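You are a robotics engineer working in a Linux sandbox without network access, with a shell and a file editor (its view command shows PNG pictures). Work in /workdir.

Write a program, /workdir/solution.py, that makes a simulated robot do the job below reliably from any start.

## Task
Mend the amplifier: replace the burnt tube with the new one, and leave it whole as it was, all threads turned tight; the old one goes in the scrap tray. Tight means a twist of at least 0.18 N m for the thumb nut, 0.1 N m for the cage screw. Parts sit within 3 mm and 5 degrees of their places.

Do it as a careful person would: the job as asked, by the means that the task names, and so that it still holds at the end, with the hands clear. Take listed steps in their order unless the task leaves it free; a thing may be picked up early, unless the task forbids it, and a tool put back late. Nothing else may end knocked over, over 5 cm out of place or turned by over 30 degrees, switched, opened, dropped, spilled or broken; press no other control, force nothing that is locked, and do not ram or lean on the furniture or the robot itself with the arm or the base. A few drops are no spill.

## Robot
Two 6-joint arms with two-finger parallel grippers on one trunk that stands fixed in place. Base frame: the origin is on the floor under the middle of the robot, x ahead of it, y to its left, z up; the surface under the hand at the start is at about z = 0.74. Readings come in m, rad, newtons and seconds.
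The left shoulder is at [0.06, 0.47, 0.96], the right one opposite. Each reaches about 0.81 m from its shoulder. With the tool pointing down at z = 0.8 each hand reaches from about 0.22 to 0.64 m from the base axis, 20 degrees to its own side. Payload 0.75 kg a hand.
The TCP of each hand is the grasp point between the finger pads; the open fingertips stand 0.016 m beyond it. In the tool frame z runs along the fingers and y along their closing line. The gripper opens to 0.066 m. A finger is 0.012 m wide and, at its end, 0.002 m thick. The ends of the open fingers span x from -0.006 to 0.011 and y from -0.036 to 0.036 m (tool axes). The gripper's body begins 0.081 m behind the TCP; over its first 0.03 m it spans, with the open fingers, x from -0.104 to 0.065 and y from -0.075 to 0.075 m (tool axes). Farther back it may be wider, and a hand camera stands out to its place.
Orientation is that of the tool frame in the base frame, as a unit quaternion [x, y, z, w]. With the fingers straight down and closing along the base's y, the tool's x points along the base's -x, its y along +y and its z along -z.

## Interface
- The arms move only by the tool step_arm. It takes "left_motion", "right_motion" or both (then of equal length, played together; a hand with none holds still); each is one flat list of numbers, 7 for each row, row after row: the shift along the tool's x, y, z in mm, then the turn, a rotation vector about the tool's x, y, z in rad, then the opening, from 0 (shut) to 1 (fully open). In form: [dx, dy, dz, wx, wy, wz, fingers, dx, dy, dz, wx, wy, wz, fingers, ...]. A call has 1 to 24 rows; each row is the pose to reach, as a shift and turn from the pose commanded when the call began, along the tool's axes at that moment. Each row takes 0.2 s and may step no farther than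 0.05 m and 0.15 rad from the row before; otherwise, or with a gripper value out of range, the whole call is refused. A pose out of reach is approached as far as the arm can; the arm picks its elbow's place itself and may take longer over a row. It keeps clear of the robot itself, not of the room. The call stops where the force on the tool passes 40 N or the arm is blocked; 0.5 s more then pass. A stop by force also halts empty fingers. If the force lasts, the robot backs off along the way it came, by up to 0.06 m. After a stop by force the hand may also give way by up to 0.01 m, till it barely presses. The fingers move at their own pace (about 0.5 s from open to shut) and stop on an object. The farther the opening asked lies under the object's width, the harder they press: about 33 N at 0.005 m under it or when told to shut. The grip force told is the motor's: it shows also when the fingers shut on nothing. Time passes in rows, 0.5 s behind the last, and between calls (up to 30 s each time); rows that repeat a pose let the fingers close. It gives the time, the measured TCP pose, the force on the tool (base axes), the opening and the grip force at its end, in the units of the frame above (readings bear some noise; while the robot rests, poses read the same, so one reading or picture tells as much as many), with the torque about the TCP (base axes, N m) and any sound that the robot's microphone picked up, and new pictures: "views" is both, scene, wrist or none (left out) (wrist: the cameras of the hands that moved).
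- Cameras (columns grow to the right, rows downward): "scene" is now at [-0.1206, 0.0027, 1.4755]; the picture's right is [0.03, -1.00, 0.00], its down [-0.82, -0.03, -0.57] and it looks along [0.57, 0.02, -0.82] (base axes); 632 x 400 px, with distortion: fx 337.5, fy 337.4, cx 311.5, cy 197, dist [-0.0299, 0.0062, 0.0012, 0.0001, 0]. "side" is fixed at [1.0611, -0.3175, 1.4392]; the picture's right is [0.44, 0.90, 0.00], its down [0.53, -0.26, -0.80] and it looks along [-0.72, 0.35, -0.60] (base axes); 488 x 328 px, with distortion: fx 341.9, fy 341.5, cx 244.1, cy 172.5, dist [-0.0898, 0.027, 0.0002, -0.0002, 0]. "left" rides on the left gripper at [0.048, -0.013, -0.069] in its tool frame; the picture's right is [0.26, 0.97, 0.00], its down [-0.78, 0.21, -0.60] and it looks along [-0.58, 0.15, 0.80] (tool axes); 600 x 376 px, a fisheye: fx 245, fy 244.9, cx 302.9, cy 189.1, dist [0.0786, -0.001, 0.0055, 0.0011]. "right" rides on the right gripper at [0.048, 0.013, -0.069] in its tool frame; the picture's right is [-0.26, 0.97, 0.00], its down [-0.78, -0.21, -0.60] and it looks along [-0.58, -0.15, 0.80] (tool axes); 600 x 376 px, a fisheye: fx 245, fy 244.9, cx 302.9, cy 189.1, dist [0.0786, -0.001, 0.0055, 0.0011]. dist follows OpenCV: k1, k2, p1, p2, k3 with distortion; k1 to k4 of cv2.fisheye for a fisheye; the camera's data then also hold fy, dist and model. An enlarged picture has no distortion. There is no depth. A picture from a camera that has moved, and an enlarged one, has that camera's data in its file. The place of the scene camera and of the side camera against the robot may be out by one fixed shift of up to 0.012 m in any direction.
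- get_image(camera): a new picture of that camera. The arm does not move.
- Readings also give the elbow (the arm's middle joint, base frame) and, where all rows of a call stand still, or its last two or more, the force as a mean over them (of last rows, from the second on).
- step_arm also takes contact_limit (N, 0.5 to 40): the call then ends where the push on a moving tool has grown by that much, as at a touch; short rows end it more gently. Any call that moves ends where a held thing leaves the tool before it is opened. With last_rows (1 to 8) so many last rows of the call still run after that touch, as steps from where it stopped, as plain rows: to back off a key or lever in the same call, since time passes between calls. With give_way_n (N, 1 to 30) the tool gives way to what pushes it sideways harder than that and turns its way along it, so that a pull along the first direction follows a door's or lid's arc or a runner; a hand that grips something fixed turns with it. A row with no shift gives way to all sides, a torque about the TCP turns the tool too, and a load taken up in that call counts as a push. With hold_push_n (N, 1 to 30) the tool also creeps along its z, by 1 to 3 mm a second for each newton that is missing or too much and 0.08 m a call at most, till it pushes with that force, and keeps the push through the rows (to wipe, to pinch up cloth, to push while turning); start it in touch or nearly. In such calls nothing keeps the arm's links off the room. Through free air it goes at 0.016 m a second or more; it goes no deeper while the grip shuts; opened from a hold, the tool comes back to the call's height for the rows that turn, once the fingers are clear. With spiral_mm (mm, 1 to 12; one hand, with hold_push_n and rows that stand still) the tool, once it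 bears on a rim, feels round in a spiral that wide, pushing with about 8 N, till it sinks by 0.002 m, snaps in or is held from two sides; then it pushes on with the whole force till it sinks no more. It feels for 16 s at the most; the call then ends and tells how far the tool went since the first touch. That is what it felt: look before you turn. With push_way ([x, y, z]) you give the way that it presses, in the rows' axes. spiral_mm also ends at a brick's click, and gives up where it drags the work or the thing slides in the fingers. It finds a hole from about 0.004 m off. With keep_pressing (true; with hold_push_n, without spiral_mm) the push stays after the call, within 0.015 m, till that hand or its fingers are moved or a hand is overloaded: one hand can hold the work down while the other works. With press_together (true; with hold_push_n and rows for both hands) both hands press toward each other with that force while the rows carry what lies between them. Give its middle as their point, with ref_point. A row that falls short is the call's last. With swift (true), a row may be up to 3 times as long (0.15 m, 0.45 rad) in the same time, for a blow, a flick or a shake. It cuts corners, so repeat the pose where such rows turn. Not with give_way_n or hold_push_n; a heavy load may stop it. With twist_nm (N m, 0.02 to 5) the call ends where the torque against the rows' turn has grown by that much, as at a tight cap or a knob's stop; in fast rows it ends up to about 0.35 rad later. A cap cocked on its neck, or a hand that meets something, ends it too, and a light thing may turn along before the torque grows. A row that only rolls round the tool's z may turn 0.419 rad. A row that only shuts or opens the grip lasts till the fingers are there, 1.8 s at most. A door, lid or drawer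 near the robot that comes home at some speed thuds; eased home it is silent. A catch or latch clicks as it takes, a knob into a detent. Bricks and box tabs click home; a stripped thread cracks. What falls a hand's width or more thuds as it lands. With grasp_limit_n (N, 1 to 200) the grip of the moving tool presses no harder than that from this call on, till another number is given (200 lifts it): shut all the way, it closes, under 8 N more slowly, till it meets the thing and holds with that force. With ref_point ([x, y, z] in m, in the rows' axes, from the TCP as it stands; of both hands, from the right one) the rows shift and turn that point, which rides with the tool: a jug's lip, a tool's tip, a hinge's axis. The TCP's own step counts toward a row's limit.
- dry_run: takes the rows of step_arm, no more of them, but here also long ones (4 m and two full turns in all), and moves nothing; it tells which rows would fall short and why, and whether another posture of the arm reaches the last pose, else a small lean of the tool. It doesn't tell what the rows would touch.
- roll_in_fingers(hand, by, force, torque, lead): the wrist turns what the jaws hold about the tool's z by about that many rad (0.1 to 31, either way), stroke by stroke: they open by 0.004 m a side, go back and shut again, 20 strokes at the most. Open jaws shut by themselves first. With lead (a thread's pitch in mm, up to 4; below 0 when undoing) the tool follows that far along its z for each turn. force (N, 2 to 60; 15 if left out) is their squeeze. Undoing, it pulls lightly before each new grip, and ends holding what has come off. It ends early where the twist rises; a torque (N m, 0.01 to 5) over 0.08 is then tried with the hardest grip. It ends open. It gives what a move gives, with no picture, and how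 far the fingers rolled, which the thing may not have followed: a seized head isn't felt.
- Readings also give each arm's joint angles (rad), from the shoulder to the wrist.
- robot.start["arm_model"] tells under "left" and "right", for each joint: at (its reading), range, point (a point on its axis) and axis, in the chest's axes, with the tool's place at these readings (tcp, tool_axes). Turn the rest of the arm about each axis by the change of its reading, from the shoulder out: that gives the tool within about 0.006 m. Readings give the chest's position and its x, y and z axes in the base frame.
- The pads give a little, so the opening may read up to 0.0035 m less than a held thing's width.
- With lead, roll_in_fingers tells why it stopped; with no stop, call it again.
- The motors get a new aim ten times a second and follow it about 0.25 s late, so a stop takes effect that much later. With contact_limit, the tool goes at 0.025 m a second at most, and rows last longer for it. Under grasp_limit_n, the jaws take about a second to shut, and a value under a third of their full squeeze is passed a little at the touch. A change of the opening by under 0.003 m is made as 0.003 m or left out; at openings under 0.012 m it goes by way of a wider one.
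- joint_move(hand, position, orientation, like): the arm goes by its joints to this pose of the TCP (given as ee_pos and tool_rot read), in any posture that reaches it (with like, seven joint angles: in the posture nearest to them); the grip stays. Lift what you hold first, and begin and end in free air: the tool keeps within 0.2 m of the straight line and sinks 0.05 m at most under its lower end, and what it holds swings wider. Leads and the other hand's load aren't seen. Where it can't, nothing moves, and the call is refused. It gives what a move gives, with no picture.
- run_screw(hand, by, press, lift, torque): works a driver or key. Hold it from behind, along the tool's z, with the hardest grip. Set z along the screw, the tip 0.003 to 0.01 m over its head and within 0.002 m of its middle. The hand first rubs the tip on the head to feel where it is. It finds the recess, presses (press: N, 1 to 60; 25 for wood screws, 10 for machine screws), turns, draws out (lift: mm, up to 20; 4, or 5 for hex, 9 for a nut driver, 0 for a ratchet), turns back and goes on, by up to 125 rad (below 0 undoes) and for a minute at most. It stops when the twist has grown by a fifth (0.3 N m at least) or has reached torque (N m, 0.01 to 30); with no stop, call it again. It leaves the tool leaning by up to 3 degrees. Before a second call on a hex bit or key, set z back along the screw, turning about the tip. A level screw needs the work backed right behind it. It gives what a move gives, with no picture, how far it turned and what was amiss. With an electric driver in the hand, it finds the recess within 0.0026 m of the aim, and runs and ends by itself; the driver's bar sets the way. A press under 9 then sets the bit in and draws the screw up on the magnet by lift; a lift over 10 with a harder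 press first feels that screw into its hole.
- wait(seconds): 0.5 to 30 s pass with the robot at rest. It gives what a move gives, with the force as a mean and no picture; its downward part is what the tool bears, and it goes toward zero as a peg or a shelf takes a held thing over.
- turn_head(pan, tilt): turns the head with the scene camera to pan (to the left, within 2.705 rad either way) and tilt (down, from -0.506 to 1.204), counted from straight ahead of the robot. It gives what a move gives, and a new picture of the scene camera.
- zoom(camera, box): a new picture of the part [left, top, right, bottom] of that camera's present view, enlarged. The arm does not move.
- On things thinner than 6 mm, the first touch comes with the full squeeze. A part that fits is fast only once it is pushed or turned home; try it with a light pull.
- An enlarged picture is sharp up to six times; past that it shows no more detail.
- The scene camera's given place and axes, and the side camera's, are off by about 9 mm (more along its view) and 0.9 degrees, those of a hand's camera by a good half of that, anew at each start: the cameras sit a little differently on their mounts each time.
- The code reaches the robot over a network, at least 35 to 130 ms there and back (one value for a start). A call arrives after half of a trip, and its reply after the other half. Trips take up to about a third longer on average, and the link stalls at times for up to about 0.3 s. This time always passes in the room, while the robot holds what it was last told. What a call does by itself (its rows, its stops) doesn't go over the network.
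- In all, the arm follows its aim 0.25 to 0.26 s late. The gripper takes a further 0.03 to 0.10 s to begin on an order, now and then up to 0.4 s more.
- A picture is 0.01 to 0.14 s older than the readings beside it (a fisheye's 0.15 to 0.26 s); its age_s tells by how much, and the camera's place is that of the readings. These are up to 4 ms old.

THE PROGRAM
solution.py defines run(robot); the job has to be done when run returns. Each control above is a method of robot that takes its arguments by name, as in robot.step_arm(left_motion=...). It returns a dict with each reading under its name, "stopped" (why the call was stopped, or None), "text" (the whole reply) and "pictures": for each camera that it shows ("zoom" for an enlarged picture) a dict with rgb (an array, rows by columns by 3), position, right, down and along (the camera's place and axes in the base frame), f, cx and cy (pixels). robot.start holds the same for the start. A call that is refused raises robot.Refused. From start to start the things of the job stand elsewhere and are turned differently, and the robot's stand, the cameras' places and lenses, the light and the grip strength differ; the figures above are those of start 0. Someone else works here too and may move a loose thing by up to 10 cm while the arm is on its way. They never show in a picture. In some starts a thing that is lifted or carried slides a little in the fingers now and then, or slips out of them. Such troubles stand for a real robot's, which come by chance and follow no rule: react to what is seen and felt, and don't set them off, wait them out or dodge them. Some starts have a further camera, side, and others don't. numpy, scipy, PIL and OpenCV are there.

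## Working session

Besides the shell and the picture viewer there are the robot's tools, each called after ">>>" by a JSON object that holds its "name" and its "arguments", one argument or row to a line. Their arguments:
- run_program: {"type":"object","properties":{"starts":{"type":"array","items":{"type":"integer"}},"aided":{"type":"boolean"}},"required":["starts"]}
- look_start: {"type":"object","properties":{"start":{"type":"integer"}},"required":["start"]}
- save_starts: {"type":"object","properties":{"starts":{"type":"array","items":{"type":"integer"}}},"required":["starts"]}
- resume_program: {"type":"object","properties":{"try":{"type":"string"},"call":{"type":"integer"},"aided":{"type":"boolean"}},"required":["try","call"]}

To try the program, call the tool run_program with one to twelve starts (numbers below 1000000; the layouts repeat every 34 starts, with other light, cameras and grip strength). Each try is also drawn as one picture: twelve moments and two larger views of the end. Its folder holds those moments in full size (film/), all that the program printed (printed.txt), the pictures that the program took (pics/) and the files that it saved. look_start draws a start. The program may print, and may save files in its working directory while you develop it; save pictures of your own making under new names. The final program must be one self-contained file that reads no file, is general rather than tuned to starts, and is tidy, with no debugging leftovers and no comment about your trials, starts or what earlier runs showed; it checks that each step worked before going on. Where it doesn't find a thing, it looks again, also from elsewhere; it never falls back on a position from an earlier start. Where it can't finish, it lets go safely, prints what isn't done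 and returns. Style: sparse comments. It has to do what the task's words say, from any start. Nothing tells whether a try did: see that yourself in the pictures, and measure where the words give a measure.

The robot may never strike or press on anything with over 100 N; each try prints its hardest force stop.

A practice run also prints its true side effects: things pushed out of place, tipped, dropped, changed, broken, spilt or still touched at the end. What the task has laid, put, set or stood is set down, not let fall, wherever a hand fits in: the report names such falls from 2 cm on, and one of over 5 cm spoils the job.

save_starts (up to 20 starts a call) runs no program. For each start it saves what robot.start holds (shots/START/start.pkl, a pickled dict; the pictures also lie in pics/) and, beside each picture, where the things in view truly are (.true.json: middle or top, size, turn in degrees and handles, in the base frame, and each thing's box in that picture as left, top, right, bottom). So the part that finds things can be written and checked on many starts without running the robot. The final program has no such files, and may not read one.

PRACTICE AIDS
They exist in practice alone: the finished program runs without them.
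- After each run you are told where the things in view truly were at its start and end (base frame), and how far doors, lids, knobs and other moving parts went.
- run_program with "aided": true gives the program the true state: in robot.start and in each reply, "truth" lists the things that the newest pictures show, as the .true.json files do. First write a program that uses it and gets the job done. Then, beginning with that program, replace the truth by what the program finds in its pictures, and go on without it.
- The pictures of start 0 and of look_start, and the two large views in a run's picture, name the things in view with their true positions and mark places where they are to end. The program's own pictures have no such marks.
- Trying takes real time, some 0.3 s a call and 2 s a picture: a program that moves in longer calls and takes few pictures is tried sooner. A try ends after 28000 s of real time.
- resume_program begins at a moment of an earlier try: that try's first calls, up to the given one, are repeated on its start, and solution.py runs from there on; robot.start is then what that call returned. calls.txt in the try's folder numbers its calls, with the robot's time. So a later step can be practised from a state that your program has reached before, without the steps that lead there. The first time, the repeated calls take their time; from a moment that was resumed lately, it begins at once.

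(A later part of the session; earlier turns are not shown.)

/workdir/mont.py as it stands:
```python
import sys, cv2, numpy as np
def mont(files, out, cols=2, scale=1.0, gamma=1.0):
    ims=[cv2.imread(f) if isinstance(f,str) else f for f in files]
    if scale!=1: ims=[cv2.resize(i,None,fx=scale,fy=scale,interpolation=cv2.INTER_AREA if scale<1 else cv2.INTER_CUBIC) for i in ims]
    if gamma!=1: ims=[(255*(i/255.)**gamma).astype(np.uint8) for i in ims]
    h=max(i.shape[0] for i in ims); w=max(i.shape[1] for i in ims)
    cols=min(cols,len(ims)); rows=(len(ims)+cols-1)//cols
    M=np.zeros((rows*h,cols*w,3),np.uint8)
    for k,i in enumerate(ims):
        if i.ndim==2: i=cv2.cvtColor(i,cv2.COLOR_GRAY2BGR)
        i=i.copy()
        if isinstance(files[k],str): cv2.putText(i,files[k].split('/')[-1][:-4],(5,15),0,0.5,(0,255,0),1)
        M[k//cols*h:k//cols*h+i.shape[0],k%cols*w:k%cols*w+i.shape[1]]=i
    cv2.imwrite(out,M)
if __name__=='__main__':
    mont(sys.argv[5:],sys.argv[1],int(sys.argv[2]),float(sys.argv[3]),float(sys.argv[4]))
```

>>> {"name": "run_program", "arguments": {
  "starts": [0],
  "aided": true
}}

```text
start 0: the program ran to its end; ended at 227 s after 221 calls; force stops 0; side effects: none; picture: runs/004_start0/film.png
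truly, at the start (base frame, m): tube retainer bar middle [0.409, 0.134, 0.879], turned -90.0 degrees; tube cage middle [0.409, 0.11, 0.873], turned -90.0 degrees; rectifier tube middle [0.409, 0.044, 0.838], turned -90.0 degrees; tube middle [0.409, 0.098, 0.842], turned -90.0 degrees; tube middle [0.317, -0.064, 0.755], turned 11.0 degrees; thumb nut middle [0.409, 0.134, 0.893], turned -90.0 degrees; cage screw middle [0.409, 0.218, 0.916], turned -90.0 degrees; cage screw middle [0.409, 0.002, 0.916], turned -90.0 degrees; burnt tube middle [0.409, 0.17, 0.842], turned -90.0 degrees; scrap top [0.47, -0.274, 0.744], turned -108.0 degrees; tube power amplifier middle [0.445, 0.11, 0.829], turned -90.0 degrees; cross screwdriver middle [0.497, -0.129, 0.755], turned -6.0 degrees; scrap tray middle [0.47, -0.274, 0.756], turned -108.0 degrees
truly, at the end (base frame, m): tube retainer bar middle [0.409, 0.134, 0.879], turned -90.0 degrees; tube cage middle [0.409, 0.11, 0.873], turned -90.0 degrees; rectifier tube middle [0.409, 0.044, 0.838], turned -90.0 degrees; tube middle [0.409, 0.098, 0.842], turned -90.0 degrees; tube middle [0.317, -0.064, 0.755], turned 11.0 degrees; thumb nut middle [0.409, 0.134, 0.893], turned -90.0 degrees; cage screw middle [0.409, 0.218, 0.916], turned -90.0 degrees; cage screw middle [0.409, 0.002, 0.916], turned -90.0 degrees; burnt tube middle [0.409, 0.17, 0.842], turned -90.0 degrees; scrap top [0.47, -0.274, 0.744], turned -108.0 degrees; cross screwdriver middle [0.497, -0.129, 0.755], turned -6.0 degrees; tube power amplifier middle [0.445, 0.11, 0.829], turned -90.0 degrees; scrap tray middle [0.47, -0.274, 0.756], turned -108.0 degrees
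.2, 1.2]
left 12 None [-14.6   2.7  -5.7   0.1   0.8   2.9] [-8.1, 8.5, -5.3]
left 13 None [-8.1  5.7 -6.5  0.8  0.8  2.5] [-14.7, 12.6, -8.6]
left 14 None [ -6.6  -2.9 -15.9   1.3   1.5   2.5] [14.3, -10.1, 3.8]
left 15 None [-13.3   4.2 -17.1   1.1   2.6   3. ] [15.7, -6.8, 1.7]
left 16 None [-9.9 -1.4 -8.5  0.8  1.3  3.1] [10.5, -7.5, 3.2]
left 17 None [-15.9   6.   -6.    0.    1.    3.3] [-11.5, 8.3, -5.7]
left 18 None [ -6.2  -2.1 -12.    1.    1.4   3.6] [10.7, -8.3, 2.2]
left 19 None [-9.7  2.7 -6.7  0.1  0.9  2.6] [-16.8, 13.9, -9.7]
left 20 None [ -4.   -1.2 -16.2   1.5   1.9   2.8] [12.1, -14.3, 6.5]
left 21 None [-6.6  5.2 -7.7  0.4  0.5  3. ] [-16.3, 15.2, -7.3]
left 22 None [ -6.9  -0.5 -21.1   1.4   2.    2.2] [14.9, -14.7, 2.5]
left 23 None [-5.5  7.  -7.8  0.6  0.9  2.6] [-17.8, 16.8, -8.2]
right 0 None [-0.9 -2.8  4.   0.5  0.3 -0.6] [-10.0, -18.4, -6.1]
right 1 None [ 1.3  1.9 -6.8 -1.1  0.5  0.6] [9.5, 15.0, 3.0]
right 2 None [-2.7 -1.9  2.7  0.5  0.2  0.5] [-14.3, -12.6, -8.6]
right 3 None [ 11.4 -32.2   2.6  -0.1  -4.9  -6.5] [-8.1, -9.5, -2.5]
right 4 None [  4.3 -32.   -8.   -1.1  -3.7  -6.4] [18.0, 14.2, 5.5]
right 5 None [  5.4 -36.3   8.4   0.7  -4.7  -6. ] [-12.1, -17.5, -8.3]
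right 6 None [  1.3 -29.4  -7.   -0.7  -4.2  -5.7] [15.4, 13.8, 1.3]
right 7 None [ 11.1 -29.8 -17.1  -2.   -3.7  -5.8] [4.5, 4.0, -4.7]
right 8 None [ -6.4 -24.2  -6.6  -0.1  -4.3  -6.3] [11.5, 12.3, 3.4]
right 9 None [  2.4 -39.5   8.7   0.2  -4.6  -6. ] [-11.8, -12.2, -5.1]
right 10 None [  2.3 -33.2   4.7   0.5  -5.6  -6. ] [-12.1, -16.7, -8.0]
right 11 None [ 11.9 -24.4 -12.5  -1.2  -4.3  -6.7] [10.1, 13.9, 2.4]
right 12 None [  1.9 -33.4   8.    0.6  -4.8  -5.6] [-14.8, -17.3, -9.8]
right 13 None [  6.2 -30.6  -8.1  -1.3  -4.1  -6.2] [14.6, 16.5, 4.3]
right 14 None [  3.6 -30.4  -2.9  -0.3  -4.4  -6.8] [10.8, 12.8, 4.6]
right 15 None [  8.1 -27.5   1.9   0.7  -5.2  -6.8] [-6.9, -13.7, -5.3]
right 16 None [ -1.2 -33.6   7.9   0.6  -5.3  -5.4] [-15.6, -13.9, -8.7]
right 17 None [ 11.3 -23.5 -12.9  -1.1  -4.2  -6. ] [10.5, 14.7, 2.5]
right 18 None [ -3.8 -29.2   4.1   0.6  -5.   -5.8] [-13.7, -13.9, -7.8]
right 19 None [ -1.7 -32.   -5.4  -1.   -3.8  -6.5] [13.6, 11.6, 4.2]
right 20 None [ -1.2 -28.4  -5.2  -0.1  -4.2  -6. ] [12.5, 9.6, 2.1]
right 21 None [  4.  -29.1   0.1   0.4  -5.3  -6.9] [-7.4, -13.9, -5.3]
right 22 None [  7.7 -35.9   9.7   0.4  -4.9  -5.5] [-16.4, -20.7, -9.2]
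right 23 None [  7.7 -32.3  -8.5  -1.3  -3.7  -6.1] [12.4, 18.1, 3.3]
```

```bash
cd /workdir; d=$(ls -d runs/* | tail -1); cat $d/printed.txt | cut -c1-220
```

```text
clock: 2.6
left_ee_pos: [0.3114, 0.169, 1.0556]
left_tool_rot: [0.0, 1.0, 0.004, -0.004]
left_ft_force: [-0.2, -0.3, 1.2]
left_moment: [0.07, -0.12, 0.05]
left_gripper_width: 0.066
left_grip_force: 0.1
left_joint angles: [0.874, 0.119, 0.0, 1.436, 0.002, 1.597, 0.874]
left_elbow: [0.1209, 0.3973, 1.251]
right_ee_pos: [0.3001, -0.3485, 1.048]
right_tool_rot: [-0.294, 0.956, 0.002, -0.009]
right_ft_force: [11.5, 7.2, 5.2]
right_moment: [-0.3, 0.31, 0.0]
right_gripper_width: 0.066
right_grip_force: 0.1
right_joint angles: [0.463, -0.283, 0.0, 1.911, 0.009, 1.532, -0.136]
right_elbow: [0.036, -0.4819, 1.265]
right joints allow a turn about the tool's z of: [3.142, -2.793]
chest position: [0.0, -0.0001, 0.96]
chest axes: [[1.0, 0.0, 0.0], [0.0, 1.0, 0.0], [0.0, 0.0, 1.0]]
head pan, tilt: [0.031, 0.958] [ 0.1     1.5    -2.     -0.0858  1.0528 -0.1889]
left hand would fall short: row 2, 3 (row 2: the arm is stretched; short by 0.054 m and 0.0 rad; no clear posture reaches the last pose from here)
clock: 3.5
left_ee_pos: [0.3481, 0.1983, 1.0494]
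left_tool_rot: [0.0, 1.0, 0.002, -0.002]
left_ft_force: [0.8, -2.0, 5.6]
left_moment: [0.13, 0.32, 0.06]
left_gripper_width: 0.066
left_grip_force: 0.0
left_joint angles: [0.756, 0.127, 0.0, 1.447, 0.002, 1.574, 0.754]
left_elbow: [0.131, 0.4039, 1.25]
right_ee_pos: [0.3001, -0.35, 1.0477]
right_tool_rot: [-0.294, 0.956, 0.003, -0.009]
right_ft_force: [10.5, 7.4, 4.4]
right_moment: [-0.27, 0.23, -0.01]
right_gripper_width: 0.066
right_grip_force: 0.1
right_joint angles: [0.456, -0.286, 0.0, 1.915, 0.009, 1.531, -0.141]
right_elbow: [0.035, -0.4819, 1.2649]
chest position: [0.0, -0.0001, 0.96]
chest axes: [[1.0, 0.0, 0.0], [0.0, 1.0, 0.0], [0.0, 0.0, 1.0]]
head pan, tilt: [0.031, 0.958]
[-1.9    -1.7    -0.6     0.2292  0.2292  0.    ]
0 1 4.2 [0.3491 0.1996 1.0487] [-1.9 -0.4 -1.3  0.2  0.3  0. ] [0.752, 0.127, 0.0, 1.449, 0.002, 1.573, 0.75] [-0.4, -0.5, 5.5]
0 1 5.0 [0.3497 0.1999 1.0466] [-2.3 -0.1 -3.4  0.5  0.6  0. ] [0.75, 0.133, 0.0, 1.449, 0.002, 1.573, 0.749] [-6.2, 4.9, -1.3]
0 1 5.8 [0.3507 0.2003 1.0463] [-2.3  0.3 -3.7  0.5  0.6  0. ] [0.749, 0.133, 0.0, 1.449, 0.002, 1.573, 0.747] [-9.6, 8.3, -4.3]
0 1 6.5 [0.3509 0.2001 1.0456] [-3.1  0.1 -4.4  0.5  0.6  0. ] [0.747, 0.136, 0.0, 1.449, 0.002, 1.573, 0.747] [-10.0, 8.4, -6.3]
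0 1 7.2 [0.3525 0.1998 1.0458] [-2.5 -0.2 -4.2  0.5  0.6  0. ] [0.745, 0.14, 0.0, 1.442, 0.002, 1.573, 0.745] [-9.5, 7.8, -4.3]
0 1 8.0 [0.3531 0.2004 1.0458] [-2.9  0.4 -4.2  0.5  0.6  0. ] [0.744, 0.14, 0.0, 1.442, 0.002, 1.573, 0.742] [-11.6, 9.3, -6.3]
0 -1 8.8 [0.3532 0.2004 1.0459] [-1.8  0.4 -4.1  0.5  0.6  0. ] [0.744, 0.14, 0.0, 1.442, 0.002, 1.573, 0.742] [-5.9, 3.7, -1.3]
0 -1 9.5 [0.3533 0.2004 1.0459] [-0.7  0.4 -4.1  0.5  0.6  0. ] [0.744, 0.14, 0.0, 1.44, 0.002, 1.573, 0.742] [-2.2, 1.1, 1.7]
0 -1 10.3 [0.3533 0.2004 1.0458] [ 0.3  0.4 -4.2  0.5  0.6  0. ] [0.744, 0.14, 0.0, 1.442, 0.0, 1.573, 0.742] [2.5, -2.0, 5.0]
0 -1 11.0 [0.3529 0.201  1.0452] [ 0.9  1.  -4.8  0.6  0.6  0. ] [0.744, 0.14, 0.0, 1.443, 0.0, 1.573, 0.742] [4.7, -4.1, 6.0]
0 -1 11.8 [0.3519 0.2008 1.0436] [ 0.9  0.8 -6.4  0.7  0.8  0. ] [0.745, 0.14, 0.0, 1.449, 0.0, 1.573, 0.744] [6.4, -4.9, 6.0]
0 -1 12.5 [0.3512 0.2002 1.0435] [ 1.2  0.2 -6.5  0.7  0.8  0. ] [0.747, 0.14, 0.0, 1.449, 0.0, 1.573, 0.747] [6.3, -5.3, 3.4]
0 -1 13.3 [0.3502 0.2002 1.0426] [ 1.2  0.2 -7.4  0.9  0.9  0. ] [0.749, 0.14, 0.0, 1.452, 0.0, 1.573, 0.749] [7.7, -6.4, 4.8]
0 -1 14.0 [0.3499 0.2003 1.0421] [ 1.9  0.3 -7.9  0.9  1.   0. ] [0.749, 0.14, 0.0, 1.454, 0.0, 1.573, 0.749] [7.9, -6.1, 5.8]
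0 -1 14.8 [0.3488 0.1996 1.041 ] [ 1.8 -0.4 -9.   1.   1.   0. ] [0.752, 0.14, 0.0, 1.457, 0.0, 1.569, 0.752] [8.5, -6.0, 5.5]
0 -1 15.5 [0.3483 0.1998 1.0402] [ 2.3 -0.2 -9.8  1.   1.1  0. ] [0.752, 0.14, 0.0, 1.461, 0.0, 1.569, 0.752] [10.0, -7.9, 5.5]
0 -1 16.3 [0.3472 0.1996 1.0392] [  2.2  -0.4 -10.8   1.1   1.3   0. ] [0.756, 0.14, 0.0, 1.464, 0.0, 1.567, 0.754] [10.6, -8.1, 5.5]
0 -1 17.1 [0.346  0.1993 1.0382] [  2.   -0.7 -11.8   1.3   1.4   0. ] [0.757, 0.14, 0.0, 1.468, 0.0, 1.567, 0.757] [11.1, -8.8, 5.6]
0 1 17.8 [0.3462 0.199  1.0381] [  1.2  -1.  -11.9   1.1   1.3   0. ] [0.757, 0.14, 0.0, 1.468, 0.0, 1.566, 0.757] [9.7, -8.3, 5.2]
0 1 18.6 [0.3462 0.1991 1.0379] [  0.2  -0.9 -12.1   1.1   1.3   0. ] [0.757, 0.14, 0.0, 1.47, 0.0, 1.566, 0.757] [6.9, -6.5, 1.8]
0 1 19.3 [0.3463 0.1992 1.038 ] [ -0.7  -0.8 -12.    1.1   1.3   0. ] [0.757, 0.138, 0.0, 1.47, 0.0, 1.564, 0.756] [0.7, -2.9, -2.0]
0 1 20.1 [0.3468 0.1989 1.0389] [ -1.2  -1.1 -11.1   1.1   1.1   0. ] [0.757, 0.138, 0.0, 1.468, 0.0, 1.566, 0.756] [-4.9, 3.2, -6.6]
0 1 20.8 [0.3476 0.1997 1.0392] [ -1.4  -0.3 -10.8   1.1   1.    0. ] [0.754, 0.138, 0.0, 1.466, 0.0, 1.566, 0.754] [-5.0, 3.9, -6.9]
0 1 21.6 [0.3484 0.1995 1.0402] [-1.6 -0.5 -9.8  0.9  1.   0. ] [0.752, 0.138, 0.0, 1.463, 0.0, 1.566, 0.752] [-7.1, 6.7, -5.5]
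1 1 22.3 [0.3493 0.2002 1.0408] [-0.7 -0.8 -9.2  0.9  0.9  0. ] [0.75, 0.138, 0.0, 1.461, 0.0, 1.566, 0.75] [-3.3, 2.1, -3.1]
1 1 23.1 [0.3493 0.2002 1.0409] [-0.7 -1.8 -9.1  0.9  0.9  0. ] [0.75, 0.138, 0.0, 1.461, 0.0, 1.566, 0.75] [-1.5, -0.8, -1.2]
1 1 23.8 [0.35   0.2007 1.0408] [ 0.  -2.3 -9.2  0.9  0.9  0. ] [0.749, 0.138, 0.0, 1.461, 0.0, 1.566, 0.747] [2.8, -3.1, 0.5]
1 1 24.6 [0.3499 0.2015 1.0401] [-0.1 -2.5 -9.9  1.   1.   0. ] [0.747, 0.138, 0.0, 1.463, 0.0, 1.566, 0.745] [8.1, -8.6, 5.0]
1 1 25.4 [0.3506 0.2022 1.04  ] [  0.6  -2.8 -10.    1.    1.    0. ] [0.745, 0.138, 0.0, 1.464, 0.0, 1.566, 0.744] [8.6, -9.7, 5.0]
1 1 26.1 [0.3504 0.2033 1.0395] [  0.4  -2.7 -10.5   1.1   1.1   0. ] [0.742, 0.138, 0.0, 1.466, 0.0, 1.566, 0.742] [9.1, -9.2, 4.6]
1 -1 26.9 [0.3503 0.2034 1.0395] [  0.3  -1.6 -10.5   1.1   1.1   0. ] [0.742, 0.138, 0.0, 1.466, 0.0, 1.566, 0.742] [3.2, -4.2, -0.2]
1 -1 27.6 [0.3503 0.2034 1.0395] [  0.3  -0.6 -10.5   1.1   1.1   0. ] [0.742, 0.138, 0.0, 1.466, 0.0, 1.566, 0.742] [2.9, -3.7, -0.5]
1 -1 28.4 [0.3504 0.2034 1.0396] [  0.4   0.4 -10.4   1.1   1.1   0. ] [0.742, 0.138, 0.0, 1.466, 0.0, 1.566, 0.742] [-2.9, 4.0, -5.6]
1 -1 29.1 [0.35   0.2026 1.0397] [  0.    0.6 -10.3   1.    1.1   0. ] [0.745, 0.138, 0.0, 1.466, 0.0, 1.566, 0.744] [-0.2, 1.1, -3.0]
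1 -1 29.9 [0.3498 0.2023 1.0398] [ -0.2   1.3 -10.2   1.    1.1   0. ] [0.745, 0.136, 0.0, 1.466, 0.0, 1.566, 0.745] [-4.0, 5.3, -6.0]
1 -1 30.6 [0.3495 0.2018 1.0401] [-0.5  1.8 -9.9  1.   1.1  0. ] [0.747, 0.136, 0.0, 1.464, 0.0, 1.566, 0.745] [-4.7, 5.2, -6.2]
1 -1 31.4 [0.3495 0.2008 1.0412] [-0.5  1.8 -8.8  0.9  0.9  0. ] [0.749, 0.136, 0.0, 1.461, 0.0, 1.566, 0.749] [-5.7, 6.7, -6.6]
1 -1 32.1 [0.3492 0.1998 1.0424] [-0.8  1.8 -7.6  0.7  0.8  0. ] [0.752, 0.138, 0.0, 1.457, 0.0, 1.567, 0.75] [-6.8, 8.0, -7.7]
1 -1 32.9 [0.3492 0.1986 1.0438] [-0.8  1.6 -6.2  0.7  0.7  0. ] [0.754, 0.138, 0.0, 1.452, 0.0, 1.569, 0.754] [-8.3, 7.8, -6.1]
1 -1 33.6 [0.3495 0.1982 1.0446] [-0.5  2.2 -5.4  0.5  0.6  0. ] [0.754, 0.138, 0.0, 1.449, 0.0, 1.569, 0.754] [-9.4, 10.1, -6.2]
1 -1 34.4 [0.3491 0.1973 1.0449] [-0.9  2.3 -5.1  0.5  0.5  0. ] [0.756, 0.138, 0.0, 1.449, 0.0, 1.569, 0.756] [-8.6, 9.3, -5.6]
1 -1 35.1 [0.3495 0.1967 1.045 ] [-0.5  2.7 -5.   0.5  0.5  0. ] [0.756, 0.14, 0.0, 1.445, 0.0, 1.569, 0.756] [-8.6, 10.5, -7.2]
1 1 35.9 [0.3495 0.1966 1.0451] [-0.5  1.6 -4.9  0.5  0.5  0. ] [0.757, 0.14, 0.0, 1.445, 0.0, 1.569, 0.756] [-6.5, 7.2, -4.5]
1 1 36.8 [0.3495 0.1965 1.0451] [-0.5  0.5 -4.9  0.5  0.5  0. ] [0.757, 0.14, 0.0, 1.443, 0.0, 1.571, 0.756] [-3.1, 4.2, -2.7]
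1 1 37.5 [0.3495 0.1965 1.0451] [-0.5 -0.5 -4.9  0.5  0.5  0. ] [0.757, 0.14, 0.0, 1.443, 0.0, 1.571, 0.756] [-0.3, 0.8, 0.8]
1 1 38.3 [0.3496 0.1967 1.045 ] [-0.4 -1.3 -5.   0.5  0.5  0. ] [0.756, 0.14, 0.0, 1.445, 0.0, 1.571, 0.756] [-1.6, 0.1, 0.3]
1 1 39.0 [0.3502 0.1974 1.0451] [ 0.2 -1.6 -4.9  0.5  0.5  0. ] [0.754, 0.14, 0.0, 1.445, 0.0, 1.571, 0.754] [2.8, -2.8, 4.2]
1 1 39.8 [0.3498 0.1979 1.0441] [-0.2 -2.1 -5.9  0.6  0.6  0. ] [0.754, 0.14, 0.0, 1.447, 0.0, 1.571, 0.752] [4.2, -4.9, 5.6]
2 1 40.6 [0.3498 0.1982 1.0439] [-0.2 -1.8 -7.1  0.6  0.6  0. ] [0.754, 0.14, 0.0, 1.449, 0.0, 1.571, 0.752] [3.8, -5.2, 3.7]
2 1 41.3 [0.3499 0.1988 1.0439] [-0.1 -1.2 -8.1  0.7  0.7  0. ] [0.752, 0.14, 0.0, 1.449, 0.0, 1.573, 0.752] [1.9, -2.4, 0.1]
2 1 42.1 [0.3492 0.1993 1.044 ] [-0.8 -0.7 -9.   0.9  0.9  0. ] [0.752, 0.14, 0.0, 1.449, 0.0, 1.576, 0.752] [-5.7, 4.2, -5.8]
2 1 42.8 [0.3491 0.1994 1.0445] [-0.9 -0.6 -9.5  0.9  1.   0. ] [0.752, 0.14, 0.0, 1.447, 0.0, 1.58, 0.752] [-6.5, 5.9, -7.6]
2 1 43.6 [0.349  0.1996 1.0455] [-1.  -0.4 -9.5  1.   1.   0. ] [0.752, 0.14, 0.0, 1.443, 0.0, 1.583, 0.752] [-6.5, 5.7, -6.6]
2 1 44.3 [0.3491 0.1996 1.0457] [ -0.9  -0.4 -10.3   0.9   1.    0. ] [0.752, 0.14, 0.0, 1.443, 0.0, 1.585, 0.752] [-5.7, 4.6, -7.0]
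2 -1 45.1 [0.3492 0.1996 1.0458] [-0.8 -0.4 -9.2  0.9  1.   0. ] [0.752, 0.14, 0.0, 1.442, 0.0, 1.585, 0.752] [-2.5, 1.9, -3.4]
2 -1 45.9 [0.3492 0.1996 1.0459] [-0.8 -0.4 -8.1  0.9  1.   0. ] [0.752, 0.14, 0.0, 1.442, 0.0, 1.585, 0.752] [0.3, -0.6, 0.2]
2 -1 46.6 [0.3496 0.1992 1.046 ] [-0.4 -0.8 -7.   0.8  0.9  0. ] [0.752, 0.14, 0.0, 1.442, 0.0, 1.581, 0.752] [3.2, -3.2, 2.6]
2 -1 47.4 [0.3499 0.1989 1.0459] [-0.1 -1.1 -6.1  0.7  0.8  0. ] [0.752, 0.14, 0.0, 1.442, 0.0, 1.58, 0.752] [2.6, -4.1, 4.0]
2 -1 48.1 [0.35   0.1989 1.0458] [ 0.  -1.1 -5.2  0.7  0.8  0. ] [0.752, 0.14, 0.0, 1.442, 0.0, 1.58, 0.752] [2.6, -3.0, 3.5]
2 -1 48.9 [0.3499 0.199  1.0442] [-0.1 -1.  -5.8  0.8  0.8  0. ] [0.752, 0.14, 0.0, 1.449, 0.0, 1.574, 0.752] [6.1, -5.8, 6.3]
2 -1 49.6 [0.3502 0.1992 1.0433] [ 0.2 -0.8 -5.7  0.7  0.7  0. ] [0.75, 0.14, 0.0, 1.45, 0.0, 1.569, 0.75] [5.5, -6.5, 5.8]
2 -1 50.4 [0.3501 0.1993 1.042 ] [ 0.1 -0.7 -6.   0.7  0.7  0. ] [0.75, 0.14, 0.0, 1.456, 0.0, 1.566, 0.75] [5.6, -5.7, 5.4]
2 -1 51.1 [0.35   0.1994 1.0403] [ 0.  -0.6 -6.7  0.7  0.7  0. ] [0.75, 0.14, 0.0, 1.461, 0.0, 1.56, 0.75] [5.5, -6.0, 5.2]
2 -1 51.9 [0.35   0.1996 1.0397] [ 0.  -0.4 -6.3  0.7  0.8  0. ] [0.75, 0.14, 0.0, 1.463, 0.0, 1.559, 0.75] [5.9, -5.9, 6.2]
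2 -1 52.6 [0.3504 0.1991 1.039 ] [ 0.4 -0.9 -6.   0.7  0.7  0. ] [0.75, 0.14, 0.0, 1.466, 0.0, 1.553, 0.75] [5.4, -4.5, 5.3]
2 -1 53.4 [0.35   0.1993 1.0379] [ 0.  -0.7 -6.1  0.7  0.7  0. ] [0.75, 0.14, 0.0, 1.47, 0.0, 1.552, 0.75] [6.3, -5.2, 5.9]
2 1 54.1 [0.35   0.1994 1.0377] [ 0.  -0.6 -7.3  0.7  0.7  0. ] [0.75, 0.14, 0.0, 1.47, 0.0, 1.552, 0.75] [1.0, -1.0, 0.1]
2 1 54.9 [0.35   0.1994 1.0377] [ 0.  -0.6 -8.3  0.7  0.7  0. ] [0.75, 0.14, 0.0, 1.47, 0.0, 1.552, 0.75] [-2.1, 0.8, -2.6]
2 1 55.6 [0.3496 0.1997 1.0378] [-0.4 -0.3 -9.2  0.8  0.8  0. ] [0.75, 0.14, 0.0, 1.47, 0.0, 1.555, 0.75] [-4.2, 4.0, -4.5]
2 1 56.4 [0.3493 0.2001 1.0382] [-0.7  0.1 -9.8  0.9  1.   0. ] [0.75, 0.14, 0.0, 1.47, 0.0, 1.557, 0.75] [-4.2, 3.7, -4.6]
2 1 57.1 [0.3496 0.1998 1.0397] [-0.4 -0.2 -9.3  0.9  0.9  0. ] [0.75, 0.14, 0.0, 1.463, 0.0, 1.562, 0.75] [-6.0, 5.9, -7.0]
2 1 57.9 [0.3494 0.2    1.0399] [ -0.6   0.  -10.1   0.9   1.    0. ] [0.75, 0.14, 0.0, 1.463, 0.0, 1.564, 0.75] [-2.1, 3.3, -5.8]
clock: 61.4
left_ee_pos: [0.3495, 0.1998, 1.0404]
left_tool_rot: [0.0, 1.0, 0.008, -0.008]
left_ft_force: [-1.1, 2.4, -3.1]
left_mean force: [-2.37, 2.35, -4.07]
left_moment: [-0.19, -0.19, -0.05]
left_gripper_width: 0.066
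left_grip_force: 0.0
left_joint angles: [0.75, 0.14, 0.0, 1.461, 0.0, 1.566, 0.75]
left_elbow: [0.133, 0.401, 1.249]
right_ee_pos: [0.2989, -0.3512, 1.0501]
right_tool_rot: [-0.293, 0.956, 0.005, -0.004]
right_ft_force: [3.1, 1.6, -0.3]
right_mean force: [2.47, 1.32, -0.17]
right_moment: [-0.01, -0.02, -0.03]
right_gripper_width: 0.066
right_grip_force: 0.0
right_joint angles: [0.454, -0.3, 0.0, 1.92, 0.01, 1.527, -0.143]
right_elbow: [0.0309, -0.4841, 1.264]
chest position: [0.0, -0.0001, 0.96]
chest axes: [[1.0, 0.0, 0.0], [0.0, 1.0, 0.0], [0.0, 0.0, 1.0]]
head pan, tilt: [0.031, 0.958] [-0.5    -0.2    -9.6     0.9167  0.9167  0.    ]
left 0 None [-0.9  1.6 -5.9  0.7  0.6  0.4] [-13.9, 12.5, -6.1]
left 1 None [  1.9  -3.  -15.8   1.1   1.7  -0.7] [13.0, -10.0, 1.9]
left 2 None [ 0.1  5.3 -8.2  0.4  0.9  3.4] [-7.3, 7.8, -1.8]
left 3 None [ -5.3  -1.9 -16.5   1.8   1.5   2.9] [11.5, -12.7, 1.6]
left 4 None [-8.2  2.2 -6.4  0.3  0.9  2.6] [-13.7, 12.1, -9.1]
left 5 None [-5.9  3.5 -3.3  0.   0.8  3.4] [1.0, -0.6, 5.7]
left 6 None [ -7.9  -2.  -14.7   1.1   1.6   3.2] [14.1, -7.3, 3.2]
left 7 None [-4.8  4.4 -6.7  0.4  0.6  2.8] [-18.1, 18.0, -9.2]
left 8 None [ -9.1  -4.  -11.7   1.1   1.3   2.9] [11.0, -9.2, 4.3]
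left 9 None [-4.5  4.3 -7.   0.8  1.   2.7] [-9.2, 12.1, -5.1]
left 10 None [-4.1  2.5 -6.4  0.5  0.8  3.6] [-11.2, 14.4, -5.6]
left 11 None [-10.6  -3.6 -11.3   0.8   1.4   3.1] [10.8, -8.2, 1.2]
left 12 None [-14.6   2.7  -5.7   0.1   0.8   2.9] [-8.1, 8.5, -5.3]
left 13 None [-8.1  5.7 -6.5  0.8  0.8  2.5] [-14.7, 12.6, -8.6]
left 14 None [ -6.6  -2.9 -15.9   1.3   1.5   2.5] [14.3, -10.1, 3.8]
left 15 None [-13.3   4.2 -17.1   1.1   2.6   3. ] [15.7, -6.8, 1.7]
left 16 None [-9.9 -1.4 -8.5  0.8  1.3  3.1] [10.5, -7.5, 3.2]
left 17 None [-15.9   6.   -6.    0.    1.    3.3] [-11.5, 8.3, -5.7]
left 18 None [ -6.2  -2.1 -12.    1.    1.4   3.6] [10.7, -8.3, 2.2]
left 19 None [-9.7  2.7 -6.7  0.1  0.9  2.6] [-16.8, 13.9, -9.7]
left 20 None [ -4.   -1.2 -16.2   1.5   1.9   2.8] [12.1, -14.3, 6.5]
left 21 None [-6.6  5.2 -7.7  0.4  0.5  3. ] [-16.3, 15.2, -7.3]
left 22 None [ -6.9  -0.5 -21.1   1.4   2.    2.2] [14.9, -14.7, 2.5]
left 23 None [-5.5  7.  -7.8  0.6  0.9  2.6] [-17.8, 16.8, -8.2]
right 0 None [-0.9 -2.8  4.   0.5  0.3 -0.6] [-10.0, -18.4, -6.1]
right 1 None [ 1.3  1.9 -6.8 -1.1  0.5  0.6] [9.5, 15.0, 3.0]
right 2 None [-2.7 -1.9  2.7  0.5  0.2  0.5] [-14.3, -12.6, -8.6]
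right 3 None [ 11.4 -32.2   2.6  -0.1  -4.9  -6.5] [-8.1, -9.5, -2.5]
right 4 None [  4.3 -32.   -8.   -1.1  -3.7  -6.4] [18.0, 14.2, 5.5]
right 5 None [  5.4 -36.3   8.4   0.7  -4.7  -6. ] [-12.1, -17.5, -8.3]
right 6 None [  1.3 -29.4  -7.   -0.7  -4.2  -5.7] [15.4, 13.8, 1.3]
right 7 None [ 11.1 -29.8 -17.1  -2.   -3.7  -5.8] [4.5, 4.0, -4.7]
right 8 None [ -6.4 -24.2  -6.6  -0.1  -4.3  -6.3] [11.5, 12.3, 3.4]
right 9 None [  2.4 -39.5   8.7   0.2  -4.6  -6. ] [-11.8, -12.2, -5.1]
right 10 None [  2.3 -33.2   4.7   0.5  -5.6  -6. ] [-12.1, -16.7, -8.0]
right 11 None [ 11.9 -24.4 -12.5  -1.2  -4.3  -6.7] [10.1, 13.9, 2.4]
right 12 None [  1.9 -33.4   8.    0.6  -4.8  -5.6] [-14.8, -17.3, -9.8]
right 13 None [  6.2 -30.6  -8.1  -1.3  -4.1  -6.2] [14.6, 16.5, 4.3]
right 14 None [  3.6 -30.4  -2.9  -0.3  -4.4  -6.8] [10.8, 12.8, 4.6]
right 15 None [  8.1 -27.5   1.9   0.7  -5.2  -6.8] [-6.9, -13.7, -5.3]
right 16 None [ -1.2 -33.6   7.9   0.6  -5.3  -5.4] [-15.6, -13.9, -8.7]
right 17 None [ 11.3 -23.5 -12.9  -1.1  -4.2  -6. ] [10.5, 14.7, 2.5]
right 18 None [ -3.8 -29.2   4.1   0.6  -5.   -5.8] [-13.7, -13.9, -7.8]
right 19 None [ -1.7 -32.   -5.4  -1.   -3.8  -6.5] [13.6, 11.6, 4.2]
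right 20 None [ -1.2 -28.4  -5.2  -0.1  -4.2  -6. ] [12.5, 9.6, 2.1]
right 21 None [  4.  -29.1   0.1   0.4  -5.3  -6.9] [-7.4, -13.9, -5.3]
right 22 None [  7.7 -35.9   9.7   0.4  -4.9  -5.5] [-16.4, -20.7, -9.2]
right 23 None [  7.7 -32.3  -8.5  -1.3  -3.7  -6.1] [12.4, 18.1, 3.3]
```

```bash
cd /workdir; p=runs/004_start0/pics; ls $p | wc -l; ls $p | grep png | tr '\n' ' ' | cut -c1-900; python3 mont.py v/a.png 3 0.85 0.8 $(ls $p/*left.png | sed -n '2,7p') $(ls $p/*right.png | sed -n '2,7p'); python3 - <<'EOF'
import pickle
L=pickle.load(open('/workdir/runs/004_start0/log.pkl','rb'))
for n,kw,r in L:
    if n=='step_arm':
        t=[l for l in r['text'].split('\n') if not any(l.startswith(k) for k in ('clock','left_','right_','chest','head','right joints','left joints'))]
        if t: print(r['clock'],t)
print([r for n,kw,r in L if n=='get_image'][0].keys())
EOF
```

```text
104
000_left.png 000_right.png 000_scene.png 000_side.png 090_left.png 095_left.png 099_left.png 102_left.png 106_left.png 109_left.png 113_left.png 117_left.png 120_left.png 124_left.png 127_left.png 131_left.png 134_left.png 138_left.png 141_left.png 145_left.png 148_left.png 152_left.png 155_left.png 159_left.png 162_left.png 165_left.png 169_left.png 172_left.png 177_right.png 180_right.png 184_right.png 187_right.png 190_right.png 194_right.png 197_right.png 200_right.png 204_right.png 207_right.png 210_right.png 213_right.png 217_right.png 220_right.png 223_right.png 226_right.png 230_right.png 233_right.png 236_right.png 239_right.png 243_right.png 246_right.png 249_right.png 252_right.png 
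76.7 ['left hand out of reach, approached as far as the arm can: row 18 (row 18: the arm is stretched; short by 0.005 m and 0.052 rad)']
165.8 ['right hand out of reach, approached as far as the arm can: row 5 (row 5: joint 5 at its end (1 is at the shoulder); short by 0.005 m and 0.017 rad)']
dict_keys(['stopped', 'text', 'taken', 'truth', 'pictures'])
```

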